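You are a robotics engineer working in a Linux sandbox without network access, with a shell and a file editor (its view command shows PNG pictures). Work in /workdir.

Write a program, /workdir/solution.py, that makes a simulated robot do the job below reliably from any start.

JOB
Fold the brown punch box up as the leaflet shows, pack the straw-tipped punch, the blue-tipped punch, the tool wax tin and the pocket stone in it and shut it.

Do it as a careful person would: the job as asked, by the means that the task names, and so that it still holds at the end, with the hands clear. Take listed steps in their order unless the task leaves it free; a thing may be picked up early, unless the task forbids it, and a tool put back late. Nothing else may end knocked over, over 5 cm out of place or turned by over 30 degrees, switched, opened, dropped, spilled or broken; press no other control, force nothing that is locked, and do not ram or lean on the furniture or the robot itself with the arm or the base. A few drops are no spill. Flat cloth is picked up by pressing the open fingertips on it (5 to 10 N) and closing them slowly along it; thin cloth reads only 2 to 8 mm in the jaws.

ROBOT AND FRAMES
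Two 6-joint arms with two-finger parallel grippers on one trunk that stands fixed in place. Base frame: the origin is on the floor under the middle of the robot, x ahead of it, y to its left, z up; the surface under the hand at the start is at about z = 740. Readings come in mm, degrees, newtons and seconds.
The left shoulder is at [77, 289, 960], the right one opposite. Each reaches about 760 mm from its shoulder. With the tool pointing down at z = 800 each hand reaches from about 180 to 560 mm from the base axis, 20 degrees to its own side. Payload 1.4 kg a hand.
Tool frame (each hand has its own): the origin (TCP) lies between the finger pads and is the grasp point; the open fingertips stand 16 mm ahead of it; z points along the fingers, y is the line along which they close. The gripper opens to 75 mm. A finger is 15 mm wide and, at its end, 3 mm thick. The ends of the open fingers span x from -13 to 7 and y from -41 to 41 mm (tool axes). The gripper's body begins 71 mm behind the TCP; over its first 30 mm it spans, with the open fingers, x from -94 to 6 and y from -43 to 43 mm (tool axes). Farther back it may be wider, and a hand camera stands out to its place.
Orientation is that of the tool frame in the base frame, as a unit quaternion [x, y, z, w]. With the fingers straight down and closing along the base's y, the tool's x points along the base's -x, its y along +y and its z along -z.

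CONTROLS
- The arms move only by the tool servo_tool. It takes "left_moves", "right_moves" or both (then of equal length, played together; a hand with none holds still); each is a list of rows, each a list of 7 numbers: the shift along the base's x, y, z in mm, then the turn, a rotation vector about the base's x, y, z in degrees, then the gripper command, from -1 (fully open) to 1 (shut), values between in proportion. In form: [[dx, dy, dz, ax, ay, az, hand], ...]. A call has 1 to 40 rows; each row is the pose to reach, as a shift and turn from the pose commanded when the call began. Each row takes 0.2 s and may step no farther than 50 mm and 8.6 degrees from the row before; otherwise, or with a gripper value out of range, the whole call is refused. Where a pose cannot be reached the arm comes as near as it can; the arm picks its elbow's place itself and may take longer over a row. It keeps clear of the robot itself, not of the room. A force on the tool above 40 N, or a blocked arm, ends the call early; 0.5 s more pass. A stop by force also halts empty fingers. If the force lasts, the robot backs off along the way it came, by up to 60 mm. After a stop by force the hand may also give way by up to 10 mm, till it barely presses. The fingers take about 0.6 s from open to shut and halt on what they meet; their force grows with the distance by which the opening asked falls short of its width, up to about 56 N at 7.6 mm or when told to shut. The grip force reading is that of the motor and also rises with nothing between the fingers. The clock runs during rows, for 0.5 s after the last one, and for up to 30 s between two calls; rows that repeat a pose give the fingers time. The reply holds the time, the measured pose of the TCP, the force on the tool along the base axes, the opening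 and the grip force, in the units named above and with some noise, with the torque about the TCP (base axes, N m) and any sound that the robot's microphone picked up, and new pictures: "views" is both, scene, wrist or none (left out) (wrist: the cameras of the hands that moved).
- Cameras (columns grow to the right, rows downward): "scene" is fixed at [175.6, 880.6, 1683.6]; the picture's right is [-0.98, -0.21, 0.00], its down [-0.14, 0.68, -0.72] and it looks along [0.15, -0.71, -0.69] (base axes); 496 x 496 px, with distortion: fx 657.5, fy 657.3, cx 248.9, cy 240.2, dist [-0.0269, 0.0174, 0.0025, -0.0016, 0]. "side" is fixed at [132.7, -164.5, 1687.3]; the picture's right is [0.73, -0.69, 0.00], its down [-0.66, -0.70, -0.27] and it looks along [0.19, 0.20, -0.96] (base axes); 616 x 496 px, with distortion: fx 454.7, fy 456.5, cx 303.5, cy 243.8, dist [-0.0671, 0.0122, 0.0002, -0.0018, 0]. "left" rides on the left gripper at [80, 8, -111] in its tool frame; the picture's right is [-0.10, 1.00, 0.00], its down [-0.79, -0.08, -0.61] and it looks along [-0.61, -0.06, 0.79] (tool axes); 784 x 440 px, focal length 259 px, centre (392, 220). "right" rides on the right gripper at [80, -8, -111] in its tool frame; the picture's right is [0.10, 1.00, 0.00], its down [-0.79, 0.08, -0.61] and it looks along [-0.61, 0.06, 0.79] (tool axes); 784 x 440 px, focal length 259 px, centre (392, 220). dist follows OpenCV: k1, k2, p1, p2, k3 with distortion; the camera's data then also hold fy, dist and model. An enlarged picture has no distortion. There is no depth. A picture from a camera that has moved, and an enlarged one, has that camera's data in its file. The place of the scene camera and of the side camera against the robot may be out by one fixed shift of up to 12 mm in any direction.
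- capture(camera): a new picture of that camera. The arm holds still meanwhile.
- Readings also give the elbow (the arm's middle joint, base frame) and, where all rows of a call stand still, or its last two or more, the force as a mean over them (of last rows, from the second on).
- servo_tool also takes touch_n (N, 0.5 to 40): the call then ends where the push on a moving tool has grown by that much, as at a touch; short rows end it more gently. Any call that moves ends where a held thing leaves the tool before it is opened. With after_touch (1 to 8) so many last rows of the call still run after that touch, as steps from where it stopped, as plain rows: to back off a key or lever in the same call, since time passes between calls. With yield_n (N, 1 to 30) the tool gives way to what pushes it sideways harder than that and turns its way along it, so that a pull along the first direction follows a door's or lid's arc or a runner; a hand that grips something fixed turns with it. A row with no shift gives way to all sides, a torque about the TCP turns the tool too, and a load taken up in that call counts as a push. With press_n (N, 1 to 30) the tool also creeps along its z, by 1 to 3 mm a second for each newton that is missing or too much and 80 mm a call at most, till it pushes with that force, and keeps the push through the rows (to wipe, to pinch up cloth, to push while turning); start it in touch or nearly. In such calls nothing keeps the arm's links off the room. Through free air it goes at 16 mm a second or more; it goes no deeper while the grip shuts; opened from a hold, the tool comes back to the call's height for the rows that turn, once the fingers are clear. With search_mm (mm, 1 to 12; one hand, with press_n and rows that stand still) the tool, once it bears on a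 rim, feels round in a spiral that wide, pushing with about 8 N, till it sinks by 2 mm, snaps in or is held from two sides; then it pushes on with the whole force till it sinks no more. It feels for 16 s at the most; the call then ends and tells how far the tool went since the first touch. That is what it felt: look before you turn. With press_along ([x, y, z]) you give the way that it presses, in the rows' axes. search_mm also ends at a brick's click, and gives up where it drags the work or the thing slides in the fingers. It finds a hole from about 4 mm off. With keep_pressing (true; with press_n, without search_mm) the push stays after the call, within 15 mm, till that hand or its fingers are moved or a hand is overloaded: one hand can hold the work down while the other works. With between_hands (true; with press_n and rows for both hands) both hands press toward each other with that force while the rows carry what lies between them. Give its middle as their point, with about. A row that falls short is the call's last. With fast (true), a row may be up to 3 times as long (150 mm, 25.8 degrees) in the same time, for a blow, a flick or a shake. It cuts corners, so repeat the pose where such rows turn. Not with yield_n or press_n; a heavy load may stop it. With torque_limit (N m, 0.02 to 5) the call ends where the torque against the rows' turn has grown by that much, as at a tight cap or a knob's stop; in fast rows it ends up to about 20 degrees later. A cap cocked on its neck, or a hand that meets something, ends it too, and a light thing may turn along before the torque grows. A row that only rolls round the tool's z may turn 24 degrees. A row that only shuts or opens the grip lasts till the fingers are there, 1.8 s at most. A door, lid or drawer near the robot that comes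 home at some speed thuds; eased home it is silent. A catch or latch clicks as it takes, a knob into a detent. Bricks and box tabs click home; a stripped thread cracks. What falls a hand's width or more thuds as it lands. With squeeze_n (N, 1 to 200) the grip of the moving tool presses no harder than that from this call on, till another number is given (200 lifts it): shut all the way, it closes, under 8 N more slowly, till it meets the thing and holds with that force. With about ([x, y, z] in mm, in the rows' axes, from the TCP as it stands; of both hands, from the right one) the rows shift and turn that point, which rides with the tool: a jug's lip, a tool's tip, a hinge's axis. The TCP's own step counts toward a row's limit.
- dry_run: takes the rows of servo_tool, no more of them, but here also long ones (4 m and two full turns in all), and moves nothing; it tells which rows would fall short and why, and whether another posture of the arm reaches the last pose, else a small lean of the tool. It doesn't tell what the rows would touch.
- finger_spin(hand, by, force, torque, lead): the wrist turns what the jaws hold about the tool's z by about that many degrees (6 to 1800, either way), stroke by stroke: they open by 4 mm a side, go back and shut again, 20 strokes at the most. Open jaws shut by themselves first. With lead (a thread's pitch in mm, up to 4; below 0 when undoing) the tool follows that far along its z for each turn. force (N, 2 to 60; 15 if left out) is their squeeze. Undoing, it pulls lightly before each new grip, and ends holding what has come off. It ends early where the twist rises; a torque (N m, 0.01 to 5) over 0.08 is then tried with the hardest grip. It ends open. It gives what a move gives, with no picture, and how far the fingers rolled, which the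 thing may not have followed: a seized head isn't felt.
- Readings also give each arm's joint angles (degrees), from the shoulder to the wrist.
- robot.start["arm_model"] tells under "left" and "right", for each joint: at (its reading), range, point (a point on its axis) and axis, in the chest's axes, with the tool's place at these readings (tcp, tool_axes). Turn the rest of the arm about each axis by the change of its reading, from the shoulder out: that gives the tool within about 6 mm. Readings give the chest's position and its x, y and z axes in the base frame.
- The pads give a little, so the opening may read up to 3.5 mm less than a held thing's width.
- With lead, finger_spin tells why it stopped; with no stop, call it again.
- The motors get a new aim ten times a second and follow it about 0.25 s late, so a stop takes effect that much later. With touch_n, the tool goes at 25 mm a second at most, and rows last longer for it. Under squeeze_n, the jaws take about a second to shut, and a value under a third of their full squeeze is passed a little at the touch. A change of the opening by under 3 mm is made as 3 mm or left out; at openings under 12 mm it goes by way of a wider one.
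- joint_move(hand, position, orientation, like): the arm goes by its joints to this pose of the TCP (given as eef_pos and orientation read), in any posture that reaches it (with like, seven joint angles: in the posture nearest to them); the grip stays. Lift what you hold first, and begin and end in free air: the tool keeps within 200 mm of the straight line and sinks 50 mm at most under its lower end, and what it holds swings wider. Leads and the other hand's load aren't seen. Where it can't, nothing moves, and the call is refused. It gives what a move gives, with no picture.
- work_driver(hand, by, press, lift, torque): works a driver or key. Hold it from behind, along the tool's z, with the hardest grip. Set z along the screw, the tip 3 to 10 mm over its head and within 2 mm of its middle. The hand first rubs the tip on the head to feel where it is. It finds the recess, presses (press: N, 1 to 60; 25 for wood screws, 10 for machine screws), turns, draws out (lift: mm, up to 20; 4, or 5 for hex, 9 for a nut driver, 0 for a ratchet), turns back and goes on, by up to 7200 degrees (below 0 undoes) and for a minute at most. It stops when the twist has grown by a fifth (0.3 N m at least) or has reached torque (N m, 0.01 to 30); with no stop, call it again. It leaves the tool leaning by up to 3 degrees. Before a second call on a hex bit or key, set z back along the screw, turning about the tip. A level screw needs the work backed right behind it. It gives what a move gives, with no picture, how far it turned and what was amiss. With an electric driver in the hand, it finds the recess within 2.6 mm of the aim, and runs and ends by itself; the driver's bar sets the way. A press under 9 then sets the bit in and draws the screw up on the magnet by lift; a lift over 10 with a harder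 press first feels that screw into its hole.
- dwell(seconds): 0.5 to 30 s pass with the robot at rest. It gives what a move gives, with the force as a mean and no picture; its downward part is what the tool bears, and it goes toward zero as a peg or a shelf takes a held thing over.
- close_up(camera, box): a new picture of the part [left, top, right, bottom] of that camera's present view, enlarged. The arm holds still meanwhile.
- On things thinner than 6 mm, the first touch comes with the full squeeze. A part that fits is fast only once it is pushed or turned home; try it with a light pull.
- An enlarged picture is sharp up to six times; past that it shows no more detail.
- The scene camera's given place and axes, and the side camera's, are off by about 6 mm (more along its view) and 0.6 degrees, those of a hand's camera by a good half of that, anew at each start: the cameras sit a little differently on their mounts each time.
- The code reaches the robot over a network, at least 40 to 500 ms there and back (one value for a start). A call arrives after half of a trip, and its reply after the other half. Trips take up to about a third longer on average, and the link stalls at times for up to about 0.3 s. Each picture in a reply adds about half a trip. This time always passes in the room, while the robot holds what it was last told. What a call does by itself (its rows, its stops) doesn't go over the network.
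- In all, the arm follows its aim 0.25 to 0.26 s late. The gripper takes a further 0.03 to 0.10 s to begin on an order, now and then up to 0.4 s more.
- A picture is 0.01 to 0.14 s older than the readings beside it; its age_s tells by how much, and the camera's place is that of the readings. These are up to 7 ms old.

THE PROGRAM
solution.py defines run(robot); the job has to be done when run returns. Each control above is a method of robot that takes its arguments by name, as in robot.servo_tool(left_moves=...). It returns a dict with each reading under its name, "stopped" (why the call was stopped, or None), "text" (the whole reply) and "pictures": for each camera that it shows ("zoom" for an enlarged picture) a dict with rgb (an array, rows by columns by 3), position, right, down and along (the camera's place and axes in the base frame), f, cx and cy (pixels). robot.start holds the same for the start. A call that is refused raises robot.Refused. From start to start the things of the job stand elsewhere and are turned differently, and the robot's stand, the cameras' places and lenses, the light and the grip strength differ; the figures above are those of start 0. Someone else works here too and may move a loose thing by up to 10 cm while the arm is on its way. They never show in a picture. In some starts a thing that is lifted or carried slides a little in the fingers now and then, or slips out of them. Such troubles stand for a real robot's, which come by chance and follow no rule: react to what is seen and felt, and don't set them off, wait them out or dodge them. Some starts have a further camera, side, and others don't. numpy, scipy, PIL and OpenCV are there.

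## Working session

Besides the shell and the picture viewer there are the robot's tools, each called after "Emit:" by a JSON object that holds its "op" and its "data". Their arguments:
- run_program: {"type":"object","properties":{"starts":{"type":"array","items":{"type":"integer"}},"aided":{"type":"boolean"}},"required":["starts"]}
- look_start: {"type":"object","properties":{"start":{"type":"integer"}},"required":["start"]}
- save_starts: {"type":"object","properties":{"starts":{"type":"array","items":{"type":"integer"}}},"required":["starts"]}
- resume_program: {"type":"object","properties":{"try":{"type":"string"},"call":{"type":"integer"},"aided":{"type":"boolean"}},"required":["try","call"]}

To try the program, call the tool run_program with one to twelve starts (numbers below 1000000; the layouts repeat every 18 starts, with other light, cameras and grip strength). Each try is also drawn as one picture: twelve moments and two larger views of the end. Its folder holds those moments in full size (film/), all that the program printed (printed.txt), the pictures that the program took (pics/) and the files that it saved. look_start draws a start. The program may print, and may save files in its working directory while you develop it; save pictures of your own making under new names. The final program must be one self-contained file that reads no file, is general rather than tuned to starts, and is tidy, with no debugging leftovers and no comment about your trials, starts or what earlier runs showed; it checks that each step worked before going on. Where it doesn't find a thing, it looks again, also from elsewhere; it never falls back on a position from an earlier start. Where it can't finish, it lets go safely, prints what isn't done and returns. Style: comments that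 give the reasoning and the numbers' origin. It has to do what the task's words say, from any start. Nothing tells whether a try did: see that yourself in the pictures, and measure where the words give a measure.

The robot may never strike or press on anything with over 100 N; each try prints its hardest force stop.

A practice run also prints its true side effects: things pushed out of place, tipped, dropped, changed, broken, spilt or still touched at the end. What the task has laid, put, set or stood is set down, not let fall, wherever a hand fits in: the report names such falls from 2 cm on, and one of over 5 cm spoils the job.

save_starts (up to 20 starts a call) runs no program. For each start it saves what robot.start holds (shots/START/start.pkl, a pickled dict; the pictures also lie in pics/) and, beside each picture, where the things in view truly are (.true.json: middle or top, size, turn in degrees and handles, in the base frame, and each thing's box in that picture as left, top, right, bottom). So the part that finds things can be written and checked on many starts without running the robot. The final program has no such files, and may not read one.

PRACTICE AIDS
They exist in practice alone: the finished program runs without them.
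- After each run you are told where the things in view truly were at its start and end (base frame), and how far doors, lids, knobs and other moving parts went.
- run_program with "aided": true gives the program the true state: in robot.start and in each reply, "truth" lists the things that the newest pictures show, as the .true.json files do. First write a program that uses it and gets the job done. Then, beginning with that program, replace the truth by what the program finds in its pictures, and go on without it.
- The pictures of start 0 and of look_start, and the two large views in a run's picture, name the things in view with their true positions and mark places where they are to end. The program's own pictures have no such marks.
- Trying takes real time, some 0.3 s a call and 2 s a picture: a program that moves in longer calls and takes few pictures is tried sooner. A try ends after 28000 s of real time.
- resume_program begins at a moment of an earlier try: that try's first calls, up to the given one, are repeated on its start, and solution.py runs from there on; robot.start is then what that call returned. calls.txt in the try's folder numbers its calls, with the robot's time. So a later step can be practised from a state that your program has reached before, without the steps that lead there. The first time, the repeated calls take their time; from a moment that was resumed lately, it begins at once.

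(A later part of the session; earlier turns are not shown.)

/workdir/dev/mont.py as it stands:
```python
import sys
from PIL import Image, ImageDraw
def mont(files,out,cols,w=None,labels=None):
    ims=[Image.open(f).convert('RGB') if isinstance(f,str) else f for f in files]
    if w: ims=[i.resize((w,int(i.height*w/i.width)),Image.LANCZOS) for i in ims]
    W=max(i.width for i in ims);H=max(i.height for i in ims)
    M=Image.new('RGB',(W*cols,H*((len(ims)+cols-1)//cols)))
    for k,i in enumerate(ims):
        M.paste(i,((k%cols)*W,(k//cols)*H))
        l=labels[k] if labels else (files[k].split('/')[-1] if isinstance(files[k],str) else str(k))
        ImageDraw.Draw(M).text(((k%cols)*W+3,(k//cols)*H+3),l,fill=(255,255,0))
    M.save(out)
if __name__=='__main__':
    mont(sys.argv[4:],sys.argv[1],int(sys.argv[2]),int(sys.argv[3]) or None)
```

View /workdir/dev/m1.png

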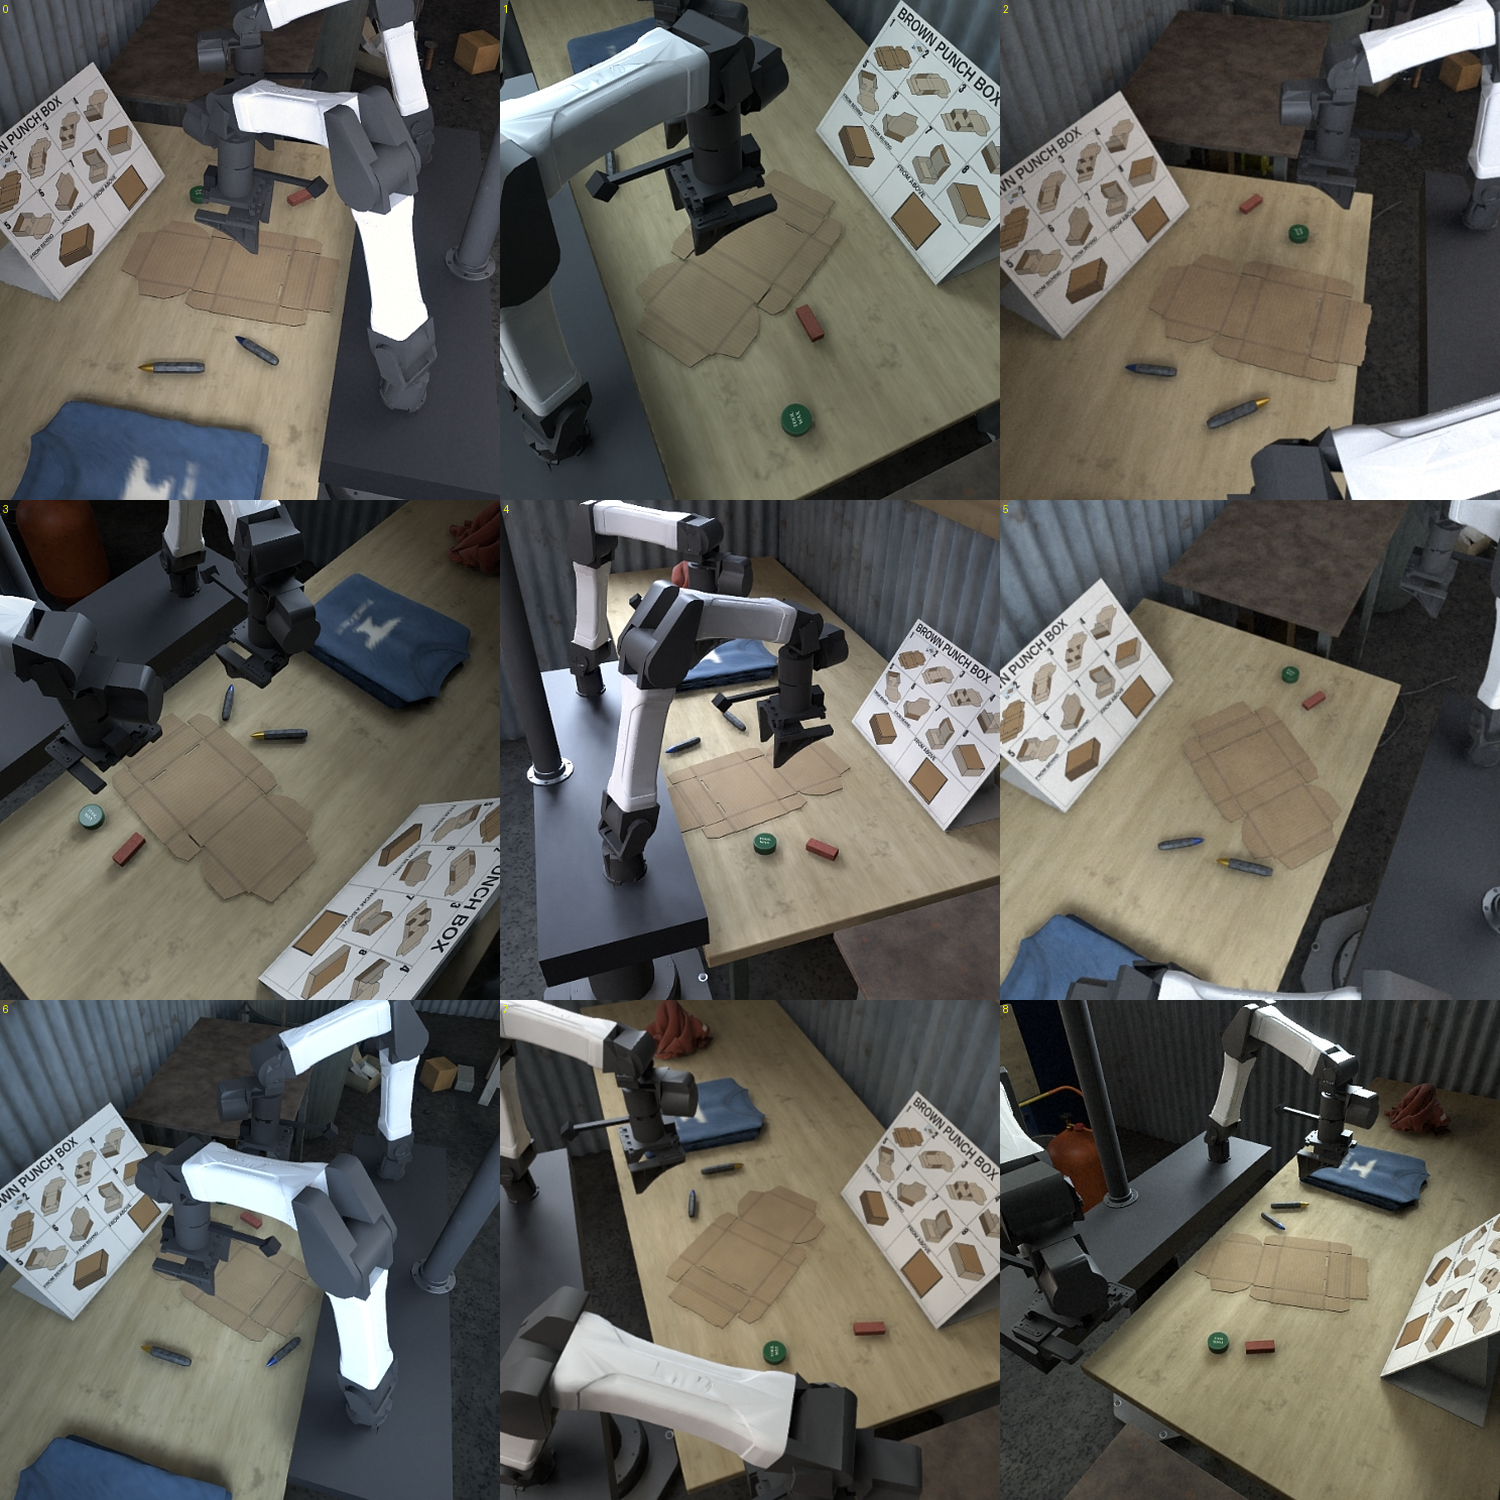

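View /workdir/dev/m2.png

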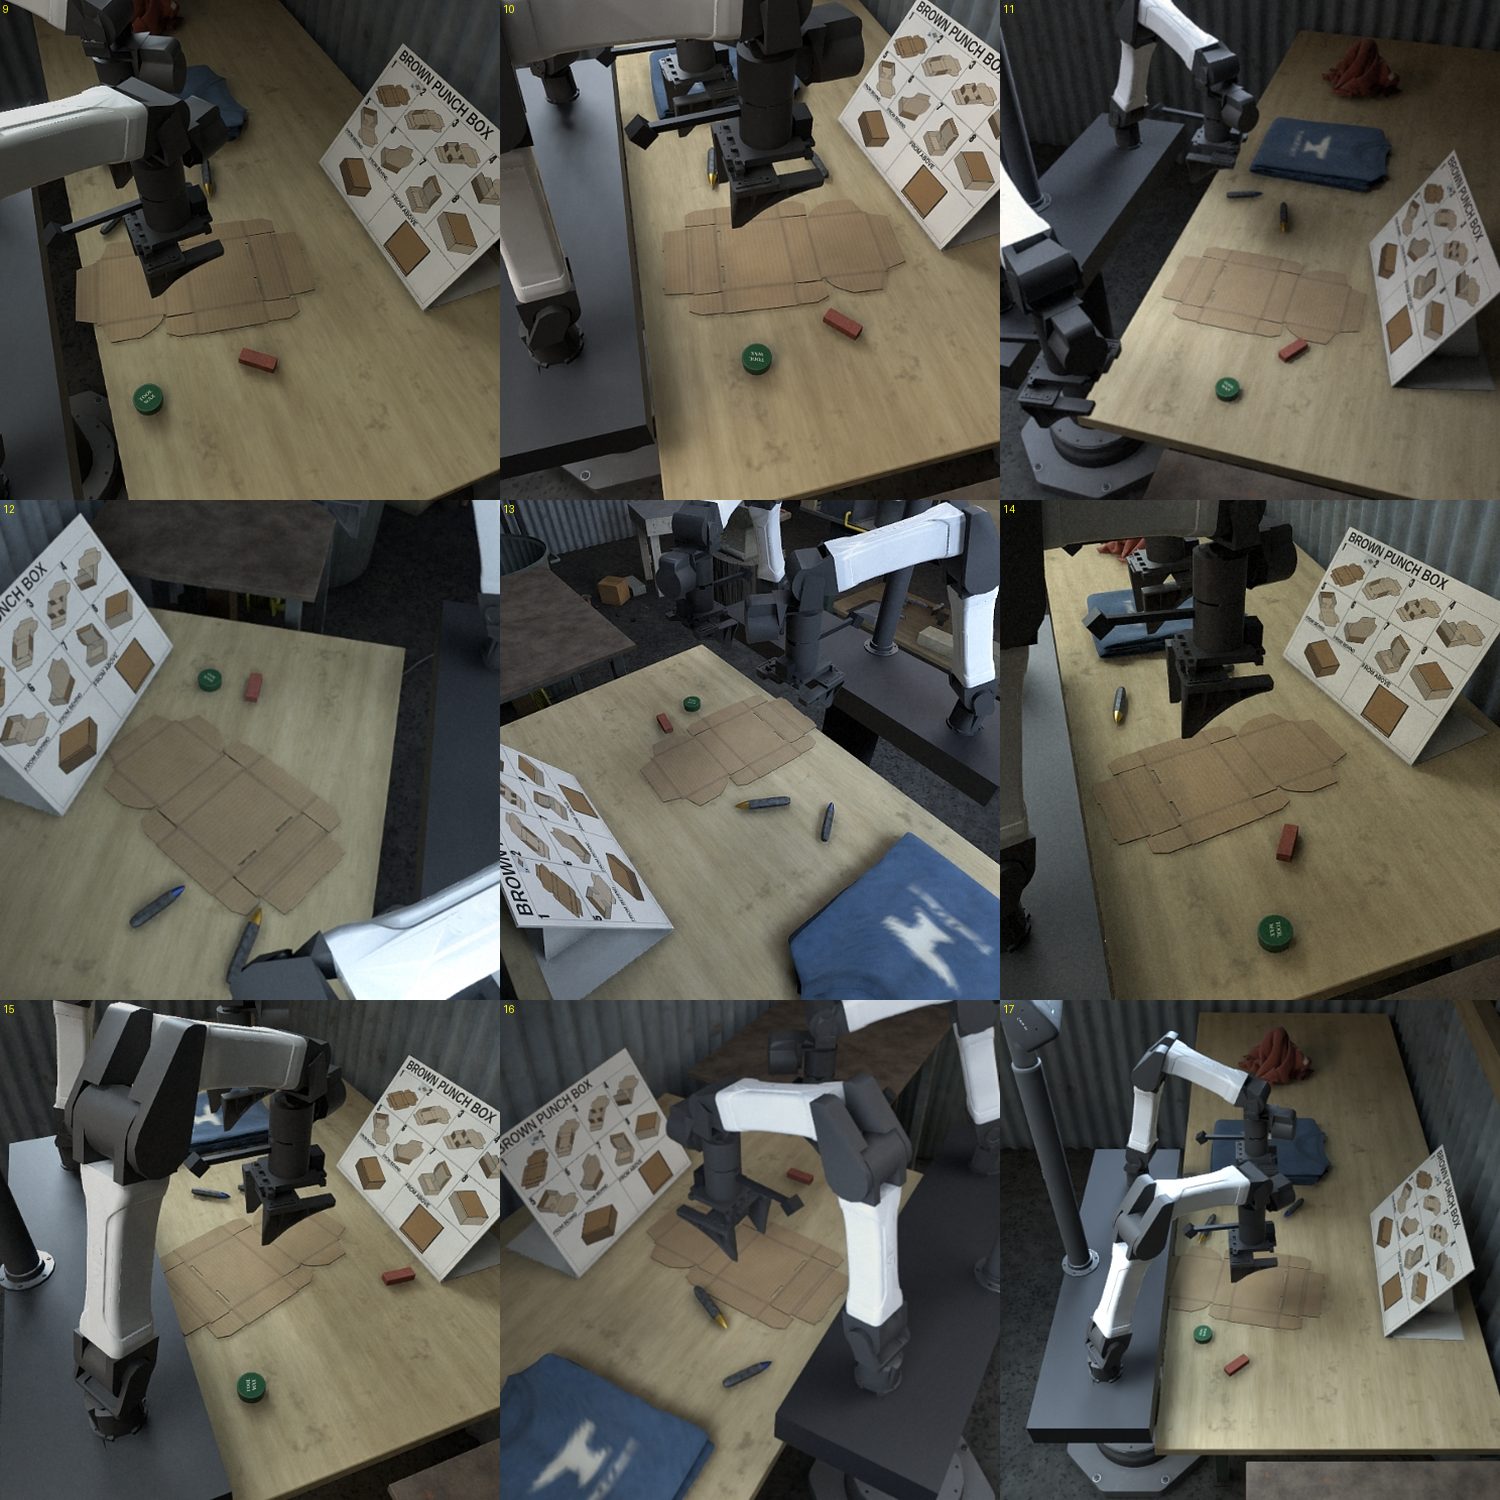

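```bash
cd /workdir; cat > solution.py <<'E'
import numpy as np
from PIL import Image
def proj(p,P):
    d=np.array(P,float)-p['position']; z=d@p['along']
    return p['cx']+p['f']*(d@p['right'])/z, p['cy']+p['f']*(d@p['down'])/z
def run(robot):
    print([t for t in robot.start.get('truth',[])])
    print([m for m in dir(robot)])
    for i,b in enumerate([(280,20,496,280),(330,30,420,120),(390,60,480,150),(400,90,496,186),(300,60,390,150),(340,90,430,180),(380,130,470,220),(406,150,496,240),(290,110,380,200),(350,170,440,260)]):
        r=robot.close_up(camera='scene',box=list(b))
        print(r['text'],r['pictures']['zoom']['rgb'].shape,{k:v for k,v in r['pictures']['zoom'].items() if k!='rgb'})
    r=robot.close_up(camera='scene',box=[90,200,350,370])
    r=robot.close_up(camera='scene',box=[90,250,220,370])
    r=robot.close_up(camera='scene',box=[220,200,350,320])
E
```

```text
(no output)
```

Emit:
{"op": "run_program", "data": {"starts": [14], "aided": true}}

```text
start 14: the program ran to its end; ended at 2 s after 13 calls; force stops 0; side effects: none; picture: runs/002_start14/film.png
truly, at the start (base frame, mm): brown punch box middle [348.0, -24.0, 741.0], turned -81.0 degrees; straw-tipped punch middle [258.0, 225.0, 749.0], turned -104.0 degrees; brown punch box inside top [349.0, -24.0, 743.0], turned -81.0 degrees; blue-tipped punch middle [464.0, 286.0, 748.0], turned -177.0 degrees; tool wax tin middle [366.0, -336.0, 749.0], turned -104.0 degrees; pocket stone middle [438.0, -200.0, 748.0], turned -123.0 degrees; brown punch box left side middle [332.0, 74.0, 741.0], turned to -0.0 degrees (shut 90.0, open 0.0); brown punch box right front ear middle [275.0, -136.0, 741.0], turned to -0.0 degrees (shut 90.0, open 0.0); brown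 punch box right side middle [363.0, -122.0, 741.0], turned to -0.0 degrees (shut 90.0, open 0.0); brown punch box left front ear middle [244.0, 60.0, 741.0], turned to -0.0 degrees (shut 90.0, open 0.0); brown punch box left back ear middle [417.0, 87.0, 741.0], turned to 0.0 degrees (shut 90.0, open 0.0); brown punch box front wall middle [262.0, -37.0, 741.0], turned to -0.0 degrees (shut 90.0, open 0.0); brown punch box wall top middle [236.0, -41.0, 741.0], turned to -0.0 degrees (shut 90.0, open 0.0); brown punch box inner wall middle [211.0, -45.0, 741.0], turned to 0.0 degrees (shut 90.0, open 0.0); brown punch box right back ear middle [448.0, -108.0, 741.0], turned to 0.0 degrees (shut 90.0, open 0.0); brown punch box back wall middle [433.0, -10.0, 741.0], turned to -0.0 degrees (shut 90.0, open 0.0)
truly, at the end (base frame, mm): brown punch box middle [348.0, -24.0, 741.0], turned -81.0 degrees; straw-tipped punch middle [258.0, 225.0, 749.0], turned -104.0 degrees; brown punch box inside top [349.0, -24.0, 743.0], turned -81.0 degrees; blue-tipped punch middle [464.0, 286.0, 748.0], turned -177.0 degrees; tool wax tin middle [366.0, -336.0, 749.0], turned -104.0 degrees; pocket stone middle [438.0, -200.0, 748.0], turned -123.0 degrees; brown punch box left side middle [332.0, 74.0, 741.0], turned to -0.0 degrees (shut 90.0, open 0.0); brown punch box right front ear middle [275.0, -136.0, 741.0], turned to -0.0 degrees (shut 90.0, open 0.0); brown punch box right side middle [363.0, -122.0, 741.0], turned to -0.0 degrees (shut 90.0, open 0.0); brown punch box left front ear middle [244.0, 60.0, 741.0], turned to -0.0 degrees (shut 90.0, open 0.0); brown punch box left back ear middle [417.0, 87.0, 741.0], turned to 0.0 degrees (shut 90.0, open 0.0); brown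 punch box front wall middle [262.0, -37.0, 741.0], turned to -0.0 degrees (shut 90.0, open 0.0); brown punch box wall top middle [236.0, -41.0, 741.0], turned to -0.0 degrees (shut 90.0, open 0.0); brown punch box inner wall middle [211.0, -45.0, 741.0], turned to 0.0 degrees (shut 90.0, open 0.0); brown punch box right back ear middle [448.0, -108.0, 741.0], turned to 0.0 degrees (shut 90.0, open 0.0); brown punch box back wall middle [433.0, -10.0, 741.0], turned to -0.0 degrees (shut 90.0, open 0.0)
truly, parts that move: brown punch box left side turns from 90 (shut) to 0 (open) degrees: -0 at the start, -0 to -0 on the way, -0 at the end; brown punch box right front ear turns from 90 (shut) to 0 (open) degrees: -0 at the start, -0 to -0 on the way, -0 at the end; brown punch box right side turns from 90 (shut) to 0 (open) degrees: -0 at the start, -0 to -0 on the way, -0 at the end; brown punch box left front ear turns from 90 (shut) to 0 (open) degrees: -0 at the start, -0 to -0 on the way, -0 at the end; brown punch box left back ear turns from 90 (shut) to 0 (open) degrees: 0 at the start, 0 to 0 on the way, 0 at the end; brown punch box front wall turns from 90 (shut) to 0 (open) degrees: -0 at the start, -0 to -0 on the way, -0 at the end; brown punch box wall top turns from 90 (shut) to 0 (open) degrees: -0 at the start, -0 to -0 on the way, -0 at the end; brown punch box inner wall turns from 90 (shut) to 0 (open) degrees: 0 at the start, 0 to 0 on the way, 0 at the end
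([-0.2051, -0.6011, -0.7724]), 'along': array([ 0.2495,  0.731 , -0.6351]), 'f': 3081.2, 'cx': -440.1, 'cy': 1149.3, 'age_s': 0.024}
5.41 times; it has an f, cx and cy of its own (496, 496, 3) {'position': array([ 190.5, -717.3, 1399.7]), 'right': array([ 0.9464, -0.323 ,  0.    ]), 'down': array([-0.2051, -0.6011, -0.7724]), 'along': array([ 0.2495,  0.731 , -0.6351]), 'f': 3078.4, 'cx': -766.8, 'cy': 986.1, 'age_s': 0.038}
5.07 times; it has an f, cx and cy of its own (496, 496, 3) {'position': array([ 190.5, -717.3, 1399.7]), 'right': array([ 0.9464, -0.323 ,  0.    ]), 'down': array([-0.2051, -0.6011, -0.7724]), 'along': array([ 0.2495,  0.731 , -0.6351]), 'f': 2885.5, 'cx': -769.1, 'cy': 771.2, 'age_s': 0.042}
5.44 times; it has an f, cx and cy of its own (496, 496, 3) {'position': array([ 190.5, -717.3, 1399.7]), 'right': array([ 0.9464, -0.323 ,  0.    ]), 'down': array([-0.2051, -0.6011, -0.7724]), 'along': array([ 0.2495,  0.731 , -0.6351]), 'f': 3097.9, 'cx': -278.3, 'cy': 988.3, 'age_s': 0.022}
5.44 times; it has an f, cx and cy of its own (496, 496, 3) {'position': array([ 190.5, -717.3, 1399.7]), 'right': array([ 0.9464, -0.323 ,  0.    ]), 'down': array([-0.2051, -0.6011, -0.7724]), 'along': array([ 0.2495,  0.731 , -0.6351]), 'f': 3097.9, 'cx': -497.0, 'cy': 824.4, 'age_s': 0.026}
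5.43 times; it has an f, cx and cy of its own (496, 496, 3) {'position': array([ 190.5, -717.3, 1399.7]), 'right': array([ 0.9464, -0.323 ,  0.    ]), 'down': array([-0.2051, -0.6011, -0.7724]), 'along': array([ 0.2495,  0.731 , -0.6351]), 'f': 3092.3, 'cx': -714.4, 'cy': 605.3, 'age_s': 0.04}
5.42 times; it has an f, cx and cy of its own (496, 496, 3) {'position': array([ 190.5, -717.3, 1399.7]), 'right': array([ 0.9464, -0.323 ,  0.    ]), 'down': array([-0.2051, -0.6011, -0.7724]), 'along': array([ 0.2495,  0.731 , -0.6351]), 'f': 3086.7, 'cx': -855.1, 'cy': 496.1, 'age_s': 0.021}
5.47 times; it has an f, cx and cy of its own (496, 496, 3) {'position': array([ 190.5, -717.3, 1399.7]), 'right': array([ 0.9464, -0.323 ,  0.    ]), 'down': array([-0.2051, -0.6011, -0.7724]), 'along': array([ 0.2495,  0.731 , -0.6351]), 'f': 3112.1, 'cx': -225.0, 'cy': 716.1, 'age_s': 0.045}
5.45 times; it has an f, cx and cy of its own (496, 496, 3) {'position': array([ 190.5, -717.3, 1399.7]), 'right': array([ 0.9464, -0.323 ,  0.    ]), 'down': array([-0.2051, -0.6011, -0.7724]), 'along': array([ 0.2495,  0.731 , -0.6351]), 'f': 3103.6, 'cx': -552.1, 'cy': 386.8, 'age_s': 0.049}
```

```bash
cd /workdir; ls -R runs | head -80; cat runs/002_start14/calls.txt; head -c 5000 runs/002_start14/printed.txt | tail -c 2000
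```

```text
runs:
002_start14

runs/002_start14:
calls.txt
film
film.png
pics
printed.txt
solution.py

runs/002_start14/film:
00_0s.png
01_0s.png
02_0s.png
03_0s.png
04_0s.png
05_0s.png
06_2s.png
07_2s.png
08_2s.png
09_2s.png
10_2s.png
11_2s.png

runs/002_start14/pics:
000_left.json
000_left.png
000_right.json
000_right.png
000_scene.json
000_scene.png
000_side.json
000_side.png
001_zoom.json
001_zoom.png
002_zoom.json
002_zoom.png
003_zoom.json
003_zoom.png
004_zoom.json
004_zoom.png
005_zoom.json
005_zoom.png
006_zoom.json
006_zoom.png
007_zoom.json
007_zoom.png
008_zoom.json
008_zoom.png
009_zoom.json
009_zoom.png
010_zoom.json
010_zoom.png
011_zoom.json
011_zoom.png
012_zoom.json
012_zoom.png
013_zoom.json
013_zoom.png
1 0.1 s close_up
2 0.3 s close_up
3 0.5 s close_up
4 0.7 s close_up
5 0.8 s close_up
6 1.0 s close_up
7 1.2 s close_up
8 1.4 s close_up
9 1.6 s close_up
10 1.7 s close_up
11 1.9 s close_up
12 2.1 s close_up
13 2.3 s close_up
_eq__', '__firstlineno__', '__format__', '__ge__', '__getattr__', '__getattribute__', '__getstate__', '__gt__', '__hash__', '__init__', '__init_subclass__', '__le__', '__lt__', '__module__', '__ne__', '__new__', '__reduce__', '__reduce_ex__', '__repr__', '__setattr__', '__sizeof__', '__static_attributes__', '__str__', '__subclasshook__', '__weakref__', '_answer', '_n', 'start']
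1.89 times; it has an f, cx and cy of its own (496, 496, 3) {'position': array([ 190.5, -717.3, 1399.7]), 'right': array([ 0.9464, -0.323 ,  0.    ]), 'down': array([-0.2051, -0.6011, -0.7724]), 'along': array([ 0.2495,  0.731 , -0.6351]), 'f': 1074.0, 'cx': 8.2, 'cy': 420.9, 'age_s': 0.043}
5.41 times; it has an f, cx and cy of its own (496, 496, 3) {'position': array([ 190.5, -717.3, 1399.7]), 'right': array([ 0.9464, -0.323 ,  0.    ]), 'down': array([-0.2051, -0.6011, -0.7724]), 'along': array([ 0.2495,  0.731 , -0.6351]), 'f': 3081.2, 'cx': -440.1, 'cy': 1149.3, 'age_s': 0.024}
5.41 times; it has an f, cx and cy of its own (496, 496, 3) {'position': array([ 190.5, -717.3, 1399.7]), 'right': array([ 0.9464, -0.323 ,  0.    ]), 'down': array([-0.2051, -0.6011, -0.7724]), 'along': array([ 0.2495,  0.731 , -0.6351]), 'f': 3078.4, 'cx': -766.8, 'cy': 986.1, 'age_s': 0.038}
5.07 times; it has an f, cx and cy of its own (496, 496, 3) {'position': array([ 190.5, -717.3, 1399.7]), 'right': array([ 0.9464, -0.323 ,  0.    ]), 'down': array([-0.2051, -0.6011, -0.7724]), 'along': array([ 0.2495,  0.731 , -0.6351]), 'f': 2885.5, 'cx': -769.1, 'cy': 771.2, 'age_s': 0.042}
5.44 times; it has an f, cx and cy of its own (496, 496, 3) {'position': array([ 190.5, -717.3, 1399.7]), 'right': array([ 0.9464, -0.323 ,  0.    ]), 'down': array([-0.2051, -0.6011, -0.7724]), 'along': array([ 0.2495,  0.731 , -0.6351]), 'f': 3097.9, 'cx': -278.3, 'cy': 988.3, 'age_s': 0.022}
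5.44 times; it has an f, cx and cy of its own (496, 496, 3) {'position': array([ 190.5, -717.3, 1399.7]), 'right': array([ 0.9464, -0.323 ,  
```

```bash
cd /workdir; P=runs/002_start14/pics; python3 dev/mont.py dev/m1.png 3 0 $P/00[1-9]_zoom.png; python3 dev/mont.py dev/m2.png 2 0 $P/01[0-3]_zoom.png
```

```text
(no output)
```

View /workdir/dev/m1.png

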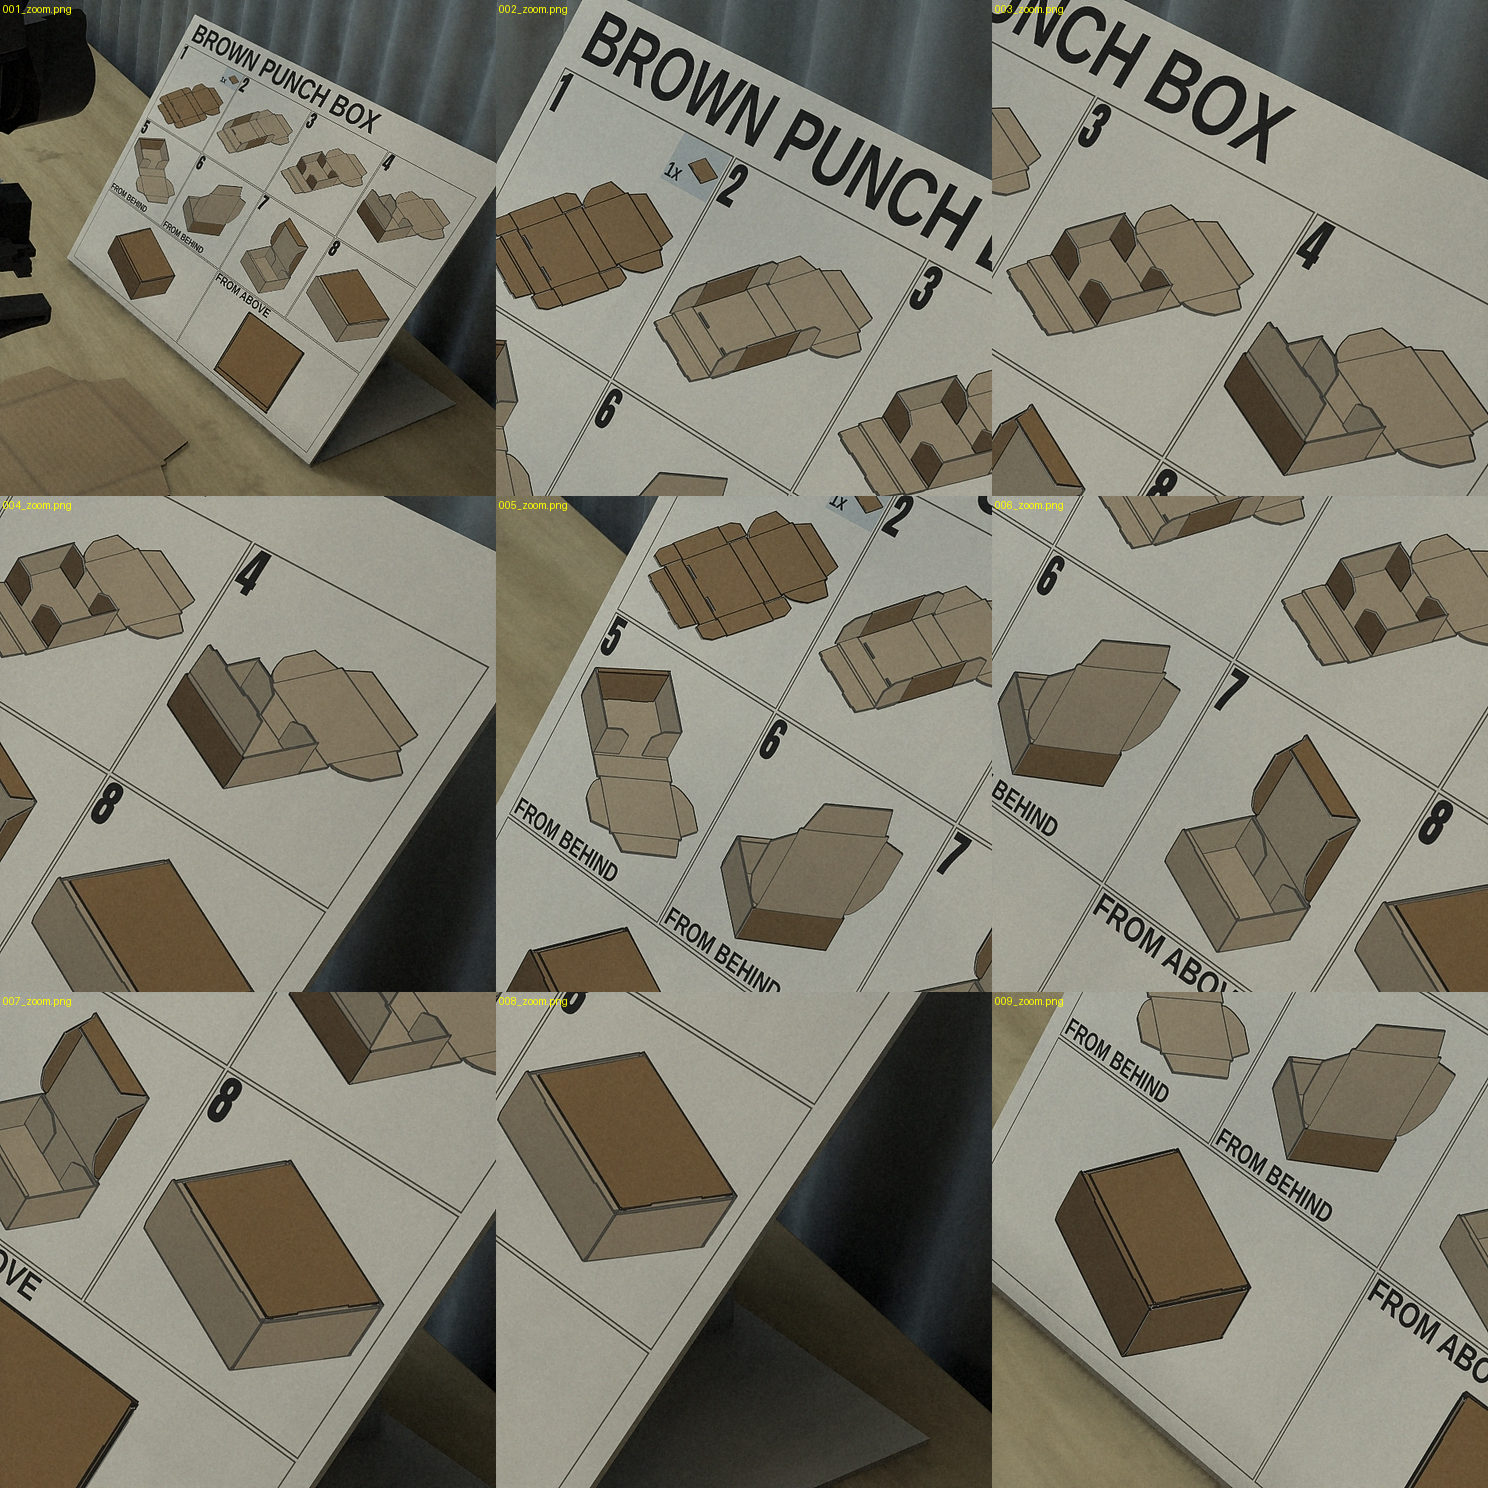

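View /workdir/dev/m2.png

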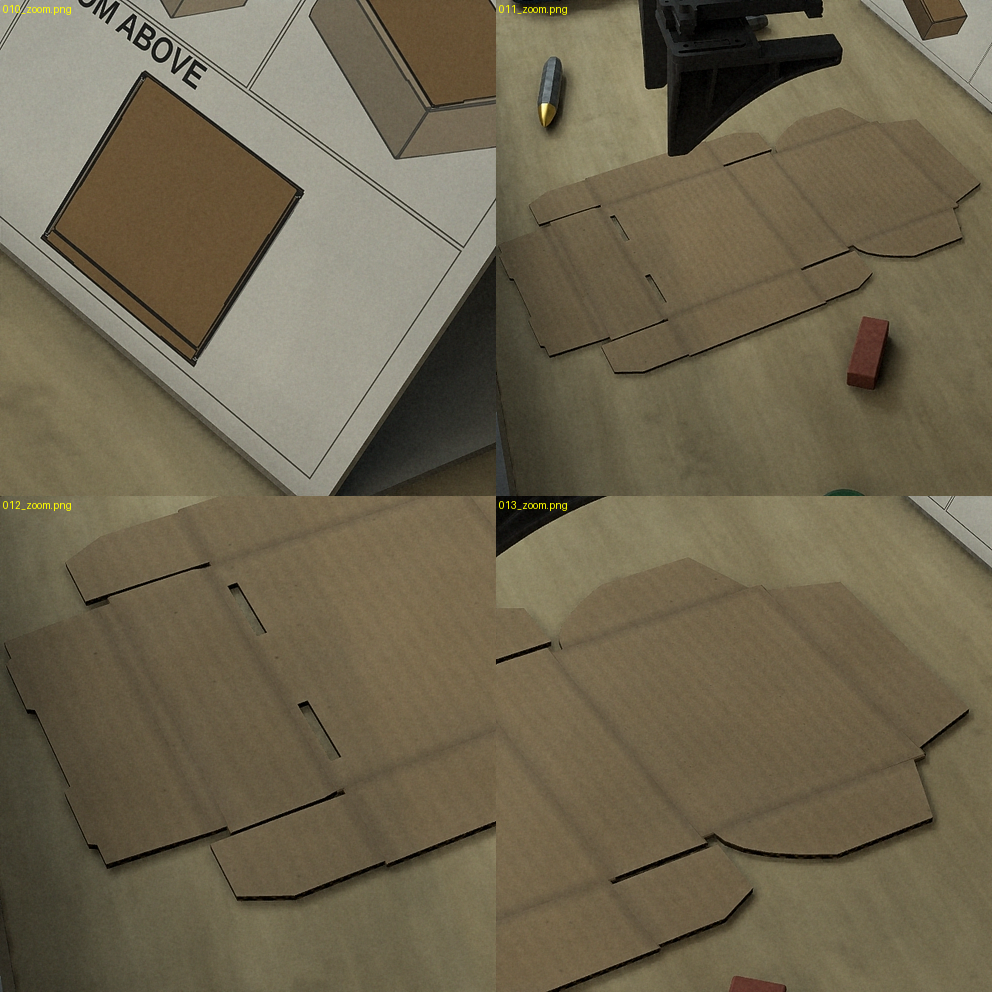

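```bash
cd /workdir; cat > dev/geom.py <<'E'
import json,glob,pickle,numpy as np,collections
acc=collections.defaultdict(list)
for s in range(18):
    T={}
    for f in glob.glob(f'shots/{s}/pics/*.true.json'):
        for t in json.load(open(f))['things']: T[t['name'].replace('brown punch box','').strip()]=t
    b=T['']; 
    # refine pose by symmetric parts
    yaw=np.radians(b['yaw']+90); c=np.array(b['centre'][:2])
    pairs=[(T['left '+n][k],T['right '+n][k]) for n in ('side','front ear','back ear') for k in('centre','pivot') if 'left '+n in T and 'right '+n in T]
    d=sum(np.subtract(a,b_) for a,b_ in pairs); yaw=np.arctan2(d[1],d[0])-np.pi/2
    R=np.array([[np.cos(yaw),np.sin(yaw)],[-np.sin(yaw),np.cos(yaw)]])
    for n,t in T.items():
        if 'pivot' in t:
            acc[n].append(np.r_[R@(t['centre'][:2]-c),R@(t['pivot'][:2]-c),R@(t.get('handles',[[np.nan]*3])[0][:2]-c)])
        elif n=='inside': acc[n].append(R@(t['top'][:2]-c))
for n,v in acc.items(): print(f'{n:18s}',len(v),np.round(np.mean(v,0),1))
E
python3 dev/geom.py; head -c 3000 runs/002_start14/printed.txt | head -c 600
```

```text
[{'name': 'brown punch box', 'centre': [348.0, -24.0, 741.0], 'size': [153.0, 128.0, 3.0], 'yaw': -81.0, 'tilt': 0, 'foot_top_z': [740.0, 743.0]}, {'name': 'straw-tipped punch', 'centre': [258.0, 225.0, 749.0], 'size': [116.0, 19.0, 19.0], 'yaw': -104.0, 'tilt': 0, 'foot_top_z': [740.0, 759.0]}, {'name': 'brown punch box inside', 'top': [349.0, -24.0, 743.0], 'size': [126.0, 91.0], 'yaw': -81.0}, {'name': 'blue-tipped punch', 'centre': [464.0, 286.0, 748.0], 'size': [95.0, 17.0, 17.0], 'yaw': -177.0, 'tilt': 0, 'foot_top_z': [740.0, 757.0]}, {'name': 'tool wax tin', 'centre': [366.0, -336.0, 7Traceback (most recent call last):
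  File "/workdir/dev/geom.py", line 11, in <module>
    d=sum(np.subtract(a,b_) for a,b_ in pairs); yaw=np.arctan2(d[1],d[0])-np.pi/2
                                                               ~^^^
TypeError: 'int' object is not subscriptable
```

```bash
cd /workdir; sed -i "s/    d=sum(np.sub/    if not pairs: continue\n    d=sum(np.sub/" dev/geom.py; python3 dev/geom.py
```

```text
inside             16 [ 1.8 -0.1]
left side          14 [ 0.1 99.2  0.3 76.5  nan  nan]
left front ear     13 [ -89.3   99.1  -60.6   99.9 -111.6   89.9]
right side         16 [  0.  -99.1   0.2 -76.4   nan   nan]
left back ear      13 [ 86.2  99.   60.8  99.8 105.5  89.7]
right back ear     14 [ 86.1 -98.9  60.9 -99.6 105.3 -94.6]
front wall         15 [-86.7   0.1 -63.9   0.1   nan   nan]
right front ear    14 [ -89.1  -98.9  -60.5  -99.6 -111.5  -94.8]
wall top           13 [-1.128e+02 -0.000e+00 -1.091e+02  1.000e-01        nan        nan]
inner wall         13 [-1.381e+02  0.000e+00 -1.158e+02 -1.000e-01 -1.522e+02  0.000e+00]
back wall          15 [86.8  0.  64.3  0.   nan  nan]
lid                4 [168.4  -0.  109.3   0.2   nan   nan]
right lid wing     7 [ 171.2  -88.5  168.8  -71.7  181.5 -100.8]
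lid flap           2 [2.453e+02 1.000e-01 2.279e+02 3.000e-01 2.564e+02 1.000e-01]
left lid wing      6 [171.2  88.7 168.4  71.9 181.4 101.2]
```

```bash
cd /workdir; cat > solution.py <<'E'
import numpy as np, os, sys, pickle
from scipy.spatial.transform import Rotation as Rot
def proj(p,P):
    d=np.array(P,float)-p['position']; z=d@p['along']
    return np.array([p['cx']+p['f']*(d@p['right'])/z, p['cy']+p['f']*(d@p['down'])/z])
def zoom(robot,cam,P,half):
    p=robot.start['pictures'][cam]; c=proj(p,P); h=half*p['f']/np.linalg.norm(P-p['position'])
    H,W=p['rgb'].shape[:2]; hx=h*W/H
    c=np.clip(c,[hx,h],[W-hx,H-h])
    return robot.close_up(camera=cam,box=[int(c[0]-hx),int(c[1]-h),int(c[0]+hx),int(c[1]+h)])
def run(robot):
    print(os.getcwd(), os.listdir('.'), os.path.exists('/workdir/dev'))
    r=robot.start
    print(r['text'])
    # right arm away
    r=robot.servo_tool(right_moves=[[0,-30*(i+1),0,0,0,0,-1] for i in range(8)])
    print(r['text'])
    for P in ([408,-72,743],[300,-10,743],[300,-130,743],[420,0,743],[420,-140,743],[570,-10,743],[570,-150,743],[640,-90,743]):
        zoom(robot,'side',np.array(P),85)
    zoom(robot,'side',np.array([460,-72,743]),220)
    zoom(robot,'scene',np.array([460,-72,743]),220)
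    R0=Rot.from_quat(r['left_orientation'])
    r=robot.joint_move(hand='right',position=[430,-150,850],orientation=[0,1,0,0])
    print(r['text'])
    for o in (Rot.from_quat([0,1,0,0]),Rot.from_euler('z',90,degrees=True)*Rot.from_quat([0,1,0,0]),Rot.from_euler('x',45,degrees=True)*Rot.from_quat([0,1,0,0]),Rot.from_euler('x',-30,degrees=True)*Rot.from_quat([0,1,0,0])):
        r=robot.joint_move(hand='right',position=[430,-150,850],orientation=list(o.as_quat()))
        print(r['text'])
        zoom(robot,'scene',np.array([430,-150,920]),130)
        zoom(robot,'scene',np.array([430,-150,870]),70)
        robot.capture(camera='right')
        r=robot.servo_tool(right_moves=[[0,0,0,0,0,0,1]]*5)
        zoom(robot,'scene',np.array([430,-150,870]),70)
        r=robot.capture(camera='right')
        print(r['text'])
        r=robot.servo_tool(right_moves=[[0,0,0,0,0,0,-1]]*5)
E
```

```text
(no output)
```

Emit:
{"op": "run_program", "data": {"starts": [2], "aided": true}}

```text
start 2: the program ran to its end; ended at 35 s after 44 calls; force stops 0; side effects: none; picture: runs/003_start2/film.png
truly, at the start (base frame, mm): brown punch box middle [408.0, -72.0, 741.0], turned -94.0 degrees; straw-tipped punch middle [448.0, 144.0, 749.0], turned -144.0 degrees; brown punch box inside top [409.0, -72.0, 743.0], turned -94.0 degrees; blue-tipped punch middle [622.0, 100.0, 748.0], turned 5.0 degrees; tool wax tin middle [414.0, -290.0, 749.0], turned -63.0 degrees; pocket stone middle [538.0, -364.0, 748.0], turned 60.0 degrees; brown punch box right front ear middle [312.0, -165.0, 741.0], turned to -0.0 degrees (shut 90.0, open 0.0); brown punch box right side middle [401.0, -171.0, 741.0], turned to -0.0 degrees (shut 90.0, open 0.0); brown punch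 box front wall middle [321.0, -66.0, 741.0], turned to -0.0 degrees (shut 90.0, open 0.0); brown punch box wall top middle [295.0, -64.0, 741.0], turned to -0.0 degrees (shut 90.0, open 0.0); brown punch box right back ear middle [487.0, -176.0, 741.0], turned to 0.0 degrees (shut 90.0, open 0.0); brown punch box inner wall middle [270.0, -62.0, 741.0], turned to -0.0 degrees (shut 90.0, open 0.0); brown punch box back wall middle [494.0, -78.0, 741.0], turned to -0.0 degrees (shut 90.0, open 0.0); folded blue t-shirt middle [540.0, 508.0, 769.0], turned -89.0 degrees; brown punch box right lid wing middle [572.0, -172.0, 741.0], turned to 0.0 degrees (shut 90.0, open 0.0); brown punch box left front ear middle [325.0, 33.0, 741.0], turned to -0.0 degrees (shut 90.0, open 0.0)
truly, at the end (base frame, mm): brown punch box middle [408.0, -72.0, 741.0], turned -94.0 degrees; straw-tipped punch middle [448.0, 144.0, 749.0], turned -144.0 degrees; brown punch box inside top [409.0, -72.0, 743.0], turned -94.0 degrees; blue-tipped punch middle [622.0, 100.0, 748.0], turned 5.0 degrees; tool wax tin middle [414.0, -290.0, 749.0], turned -63.0 degrees; pocket stone middle [538.0, -364.0, 748.0], turned 60.0 degrees; brown punch box right side middle [401.0, -171.0, 741.0], turned to -0.0 degrees (shut 90.0, open 0.0); brown punch box right back ear middle [487.0, -176.0, 741.0], turned to 0.0 degrees (shut 90.0, open 0.0); brown punch box back wall middle [494.0, -78.0, 741.0], turned to -0.0 degrees (shut 90.0, open 0.0); brown punch box right front ear middle [312.0, -165.0, 741.0], turned to -0.0 degrees (shut 90.0, open 0.0); brown punch box front wall middle [321.0, -66.0, 741.0], turned to -0.0 degrees (shut 90.0, open 0.0); brown punch box right lid wing middle [572.0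, -172.0, 741.0], turned to 0.0 degrees (shut 90.0, open 0.0); brown punch box lid middle [576.0, -83.0, 741.0], turned to -0.0 degrees (shut 90.0, open 0.0); brown punch box wall top middle [295.0, -64.0, 741.0], turned to -0.0 degrees (shut 90.0, open 0.0); brown punch box left side middle [414.0, 27.0, 741.0], turned to -0.0 degrees (shut 90.0, open 0.0); brown punch box left back ear middle [500.0, 21.0, 741.0], turned to 0.0 degrees (shut 90.0, open 0.0)
truly, parts that move: brown punch box right front ear turns from 90 (shut) to 0 (open) degrees: -0 at the start, -0 to -0 on the way, -0 at the end; brown punch box right side turns from 90 (shut) to 0 (open) degrees: -0 at the start, -0 to -0 on the way, -0 at the end; brown punch box front wall turns from 90 (shut) to 0 (open) degrees: -0 at the start, -0 to -0 on the way, -0 at the end; brown punch box wall top turns from 90 (shut) to 0 (open) degrees: -0 at the start, -0 to -0 on the way, -0 at the end; brown punch box right back ear turns from 90 (shut) to 0 (open) degrees: 0 at the start, 0 to 0 on the way, 0 at the end; brown punch box inner wall turns from 90 (shut) to 0 (open) degrees: -0 at the start, -0 to -0 on the way, -0 at the end; brown punch box back wall turns from 90 (shut) to 0 (open) degrees: -0 at the start, -0 to -0 on the way, -0 at the end; brown punch box right lid wing turns from 90 (shut) to 0 (open) degrees: 0 at the start, 0 to 0 on the way, 0 at the end
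ght_orientation: [-0.004, 1.0, 0.004, 0.006]
right_wrist_force: [-2.2, -0.2, -0.1]
right_torque: [0.0, -0.02, 0.02]
right_opening: 75.0
right_gripper_force: 0.1
right_joint angles: [20.3, 41.4, 0.0, 77.3, 60.5, 89.9, 19.9]
right_elbow: [243.1, -231.9, 1158.1]
chest position: [-0.2, -0.1, 959.9]
chest axes: [[1.0, 0.0, 0.0], [0.0, 1.0, 0.0], [0.0, 0.0, 1.0]]
taken
time_s: 14.5
left_eef_pos: [287.7, 422.7, 976.2]
left_orientation: [0.0, 1.0, 0.01, -0.004]
left_wrist_force: [-0.6, 0.1, 0.2]
left_torque: [0.0, -0.03, 0.02]
left_opening: 75.0
left_gripper_force: 0.0
left_joint angles: [-23.7, 5.6, 0.0, 99.7, 74.7, 91.2, -23.6]
left_elbow: [102.0, 317.9, 1223.0]
right_eef_pos: [429.3, -150.7, 847.8]
right_orientation: [-0.705, 0.709, 0.001, -0.005]
right_wrist_force: [2.8, 0.4, 0.1]
right_torque: [0.05, 0.1, -0.02]
right_opening: 74.9
right_gripper_force: 0.1
right_joint angles: [27.6, 37.5, 0.0, 85.1, 58.0, 90.1, -62.1]
right_elbow: [220.0, -215.9, 1168.9]
chest position: [-0.2, -0.1, 959.9]
chest axes: [[1.0, 0.0, 0.0], [0.0, 1.0, 0.0], [0.0, 0.0, 1.0]]
taken
time_s: 21.5
left_eef_pos: [287.8, 422.5, 976.2]
left_orientation: [0.0, 1.0, 0.01, -0.004]
left_wrist_force: [0.1, 0.3, -0.8]
left_torque: [0.0, 0.03, -0.01]
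left_opening: 75.0
left_gripper_force: 0.0
left_joint angles: [-23.6, 5.6, 0.0, 99.6, 74.7, 91.2, -23.6]
left_elbow: [102.0, 317.9, 1223.0]
right_eef_pos: [430.6, -150.6, 852.4]
right_orientation: [0.0, 0.925, 0.38, 0.001]
right_wrist_force: [-5.4, 1.0, 1.2]
right_torque: [0.02, -0.11, 0.02]
right_opening: 74.9
right_gripper_force: 0.1
right_joint angles: [4.5, 39.4, 0.0, 92.6, 43.5, 45.5, 6.3]
right_elbow: [247.1, -285.1, 1164.0]
chest position: [-0.2, -0.1, 959.9]
chest axes: [[1.0, -0.0001, 0.0], [0.0001, 1.0, 0.0], [0.0, 0.0, 1.0]]
taken
time_s: 28.8
left_eef_pos: [287.6, 422.9, 976.2]
left_orientation: [-0.001, 1.0, 0.01, -0.004]
left_wrist_force: [-0.9, 0.8, -0.6]
left_torque: [-0.01, 0.01, 0.02]
left_opening: 75.0
left_gripper_force: 0.1
left_joint angles: [-23.7, 5.6, 0.0, 99.6, 74.7, 91.2, -23.6]
left_elbow: [102.0, 317.9, 1223.0]
right_eef_pos: [430.0, -149.2, 851.2]
right_orientation: [-0.002, 0.966, -0.257, 0.001]
right_wrist_force: [-5.0, -2.7, 0.2]
right_torque: [0.07, -0.07, 0.01]
right_opening: 74.9
right_gripper_force: 0.0
right_joint angles: [29.5, 58.2, 0.0, 52.8, 84.4, 115.8, 32.7]
right_elbow: [273.0, -180.1, 1099.0]
chest position: [-0.2, -0.1, 959.9]
chest axes: [[1.0, 0.0001, 0.0], [-0.0001, 1.0, 0.0], [0.0, 0.0, 1.0]]
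taken
```

```bash
cd /workdir; R=runs/003_start2; head -1 $R/printed.txt; ls $R/pics/*.png; python3 dev/mont.py dev/m1.png 3 500 $(ls $R/pics/*zoom.png | head -10);  python3 dev/mont.py dev/m2.png 4 400 $(ls $R/pics/*zoom.png | tail -12)
```

```text
/workdir/runs/003_start2 ['.link', 'solution.py', 'printed.txt', 'pics'] True
runs/003_start2/pics/000_left.png
runs/003_start2/pics/000_right.png
runs/003_start2/pics/000_scene.png
runs/003_start2/pics/000_side.png
runs/003_start2/pics/002_zoom.png
runs/003_start2/pics/003_zoom.png
runs/003_start2/pics/004_zoom.png
runs/003_start2/pics/005_zoom.png
runs/003_start2/pics/006_zoom.png
runs/003_start2/pics/007_zoom.png
runs/003_start2/pics/008_zoom.png
runs/003_start2/pics/009_zoom.png
runs/003_start2/pics/010_zoom.png
runs/003_start2/pics/011_zoom.png
runs/003_start2/pics/015_zoom.png
runs/003_start2/pics/016_zoom.png
runs/003_start2/pics/017_right.png
runs/003_start2/pics/019_zoom.png
runs/003_start2/pics/020_right.png
runs/003_start2/pics/024_zoom.png
runs/003_start2/pics/025_zoom.png
runs/003_start2/pics/026_right.png
runs/003_start2/pics/028_zoom.png
runs/003_start2/pics/029_right.png
runs/003_start2/pics/033_zoom.png
runs/003_start2/pics/034_zoom.png
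runs/003_start2/pics/035_right.png
runs/003_start2/pics/037_zoom.png
runs/003_start2/pics/038_right.png
runs/003_start2/pics/042_zoom.png
runs/003_start2/pics/043_zoom.png
runs/003_start2/pics/044_right.png
runs/003_start2/pics/046_zoom.png
runs/003_start2/pics/047_right.png
```

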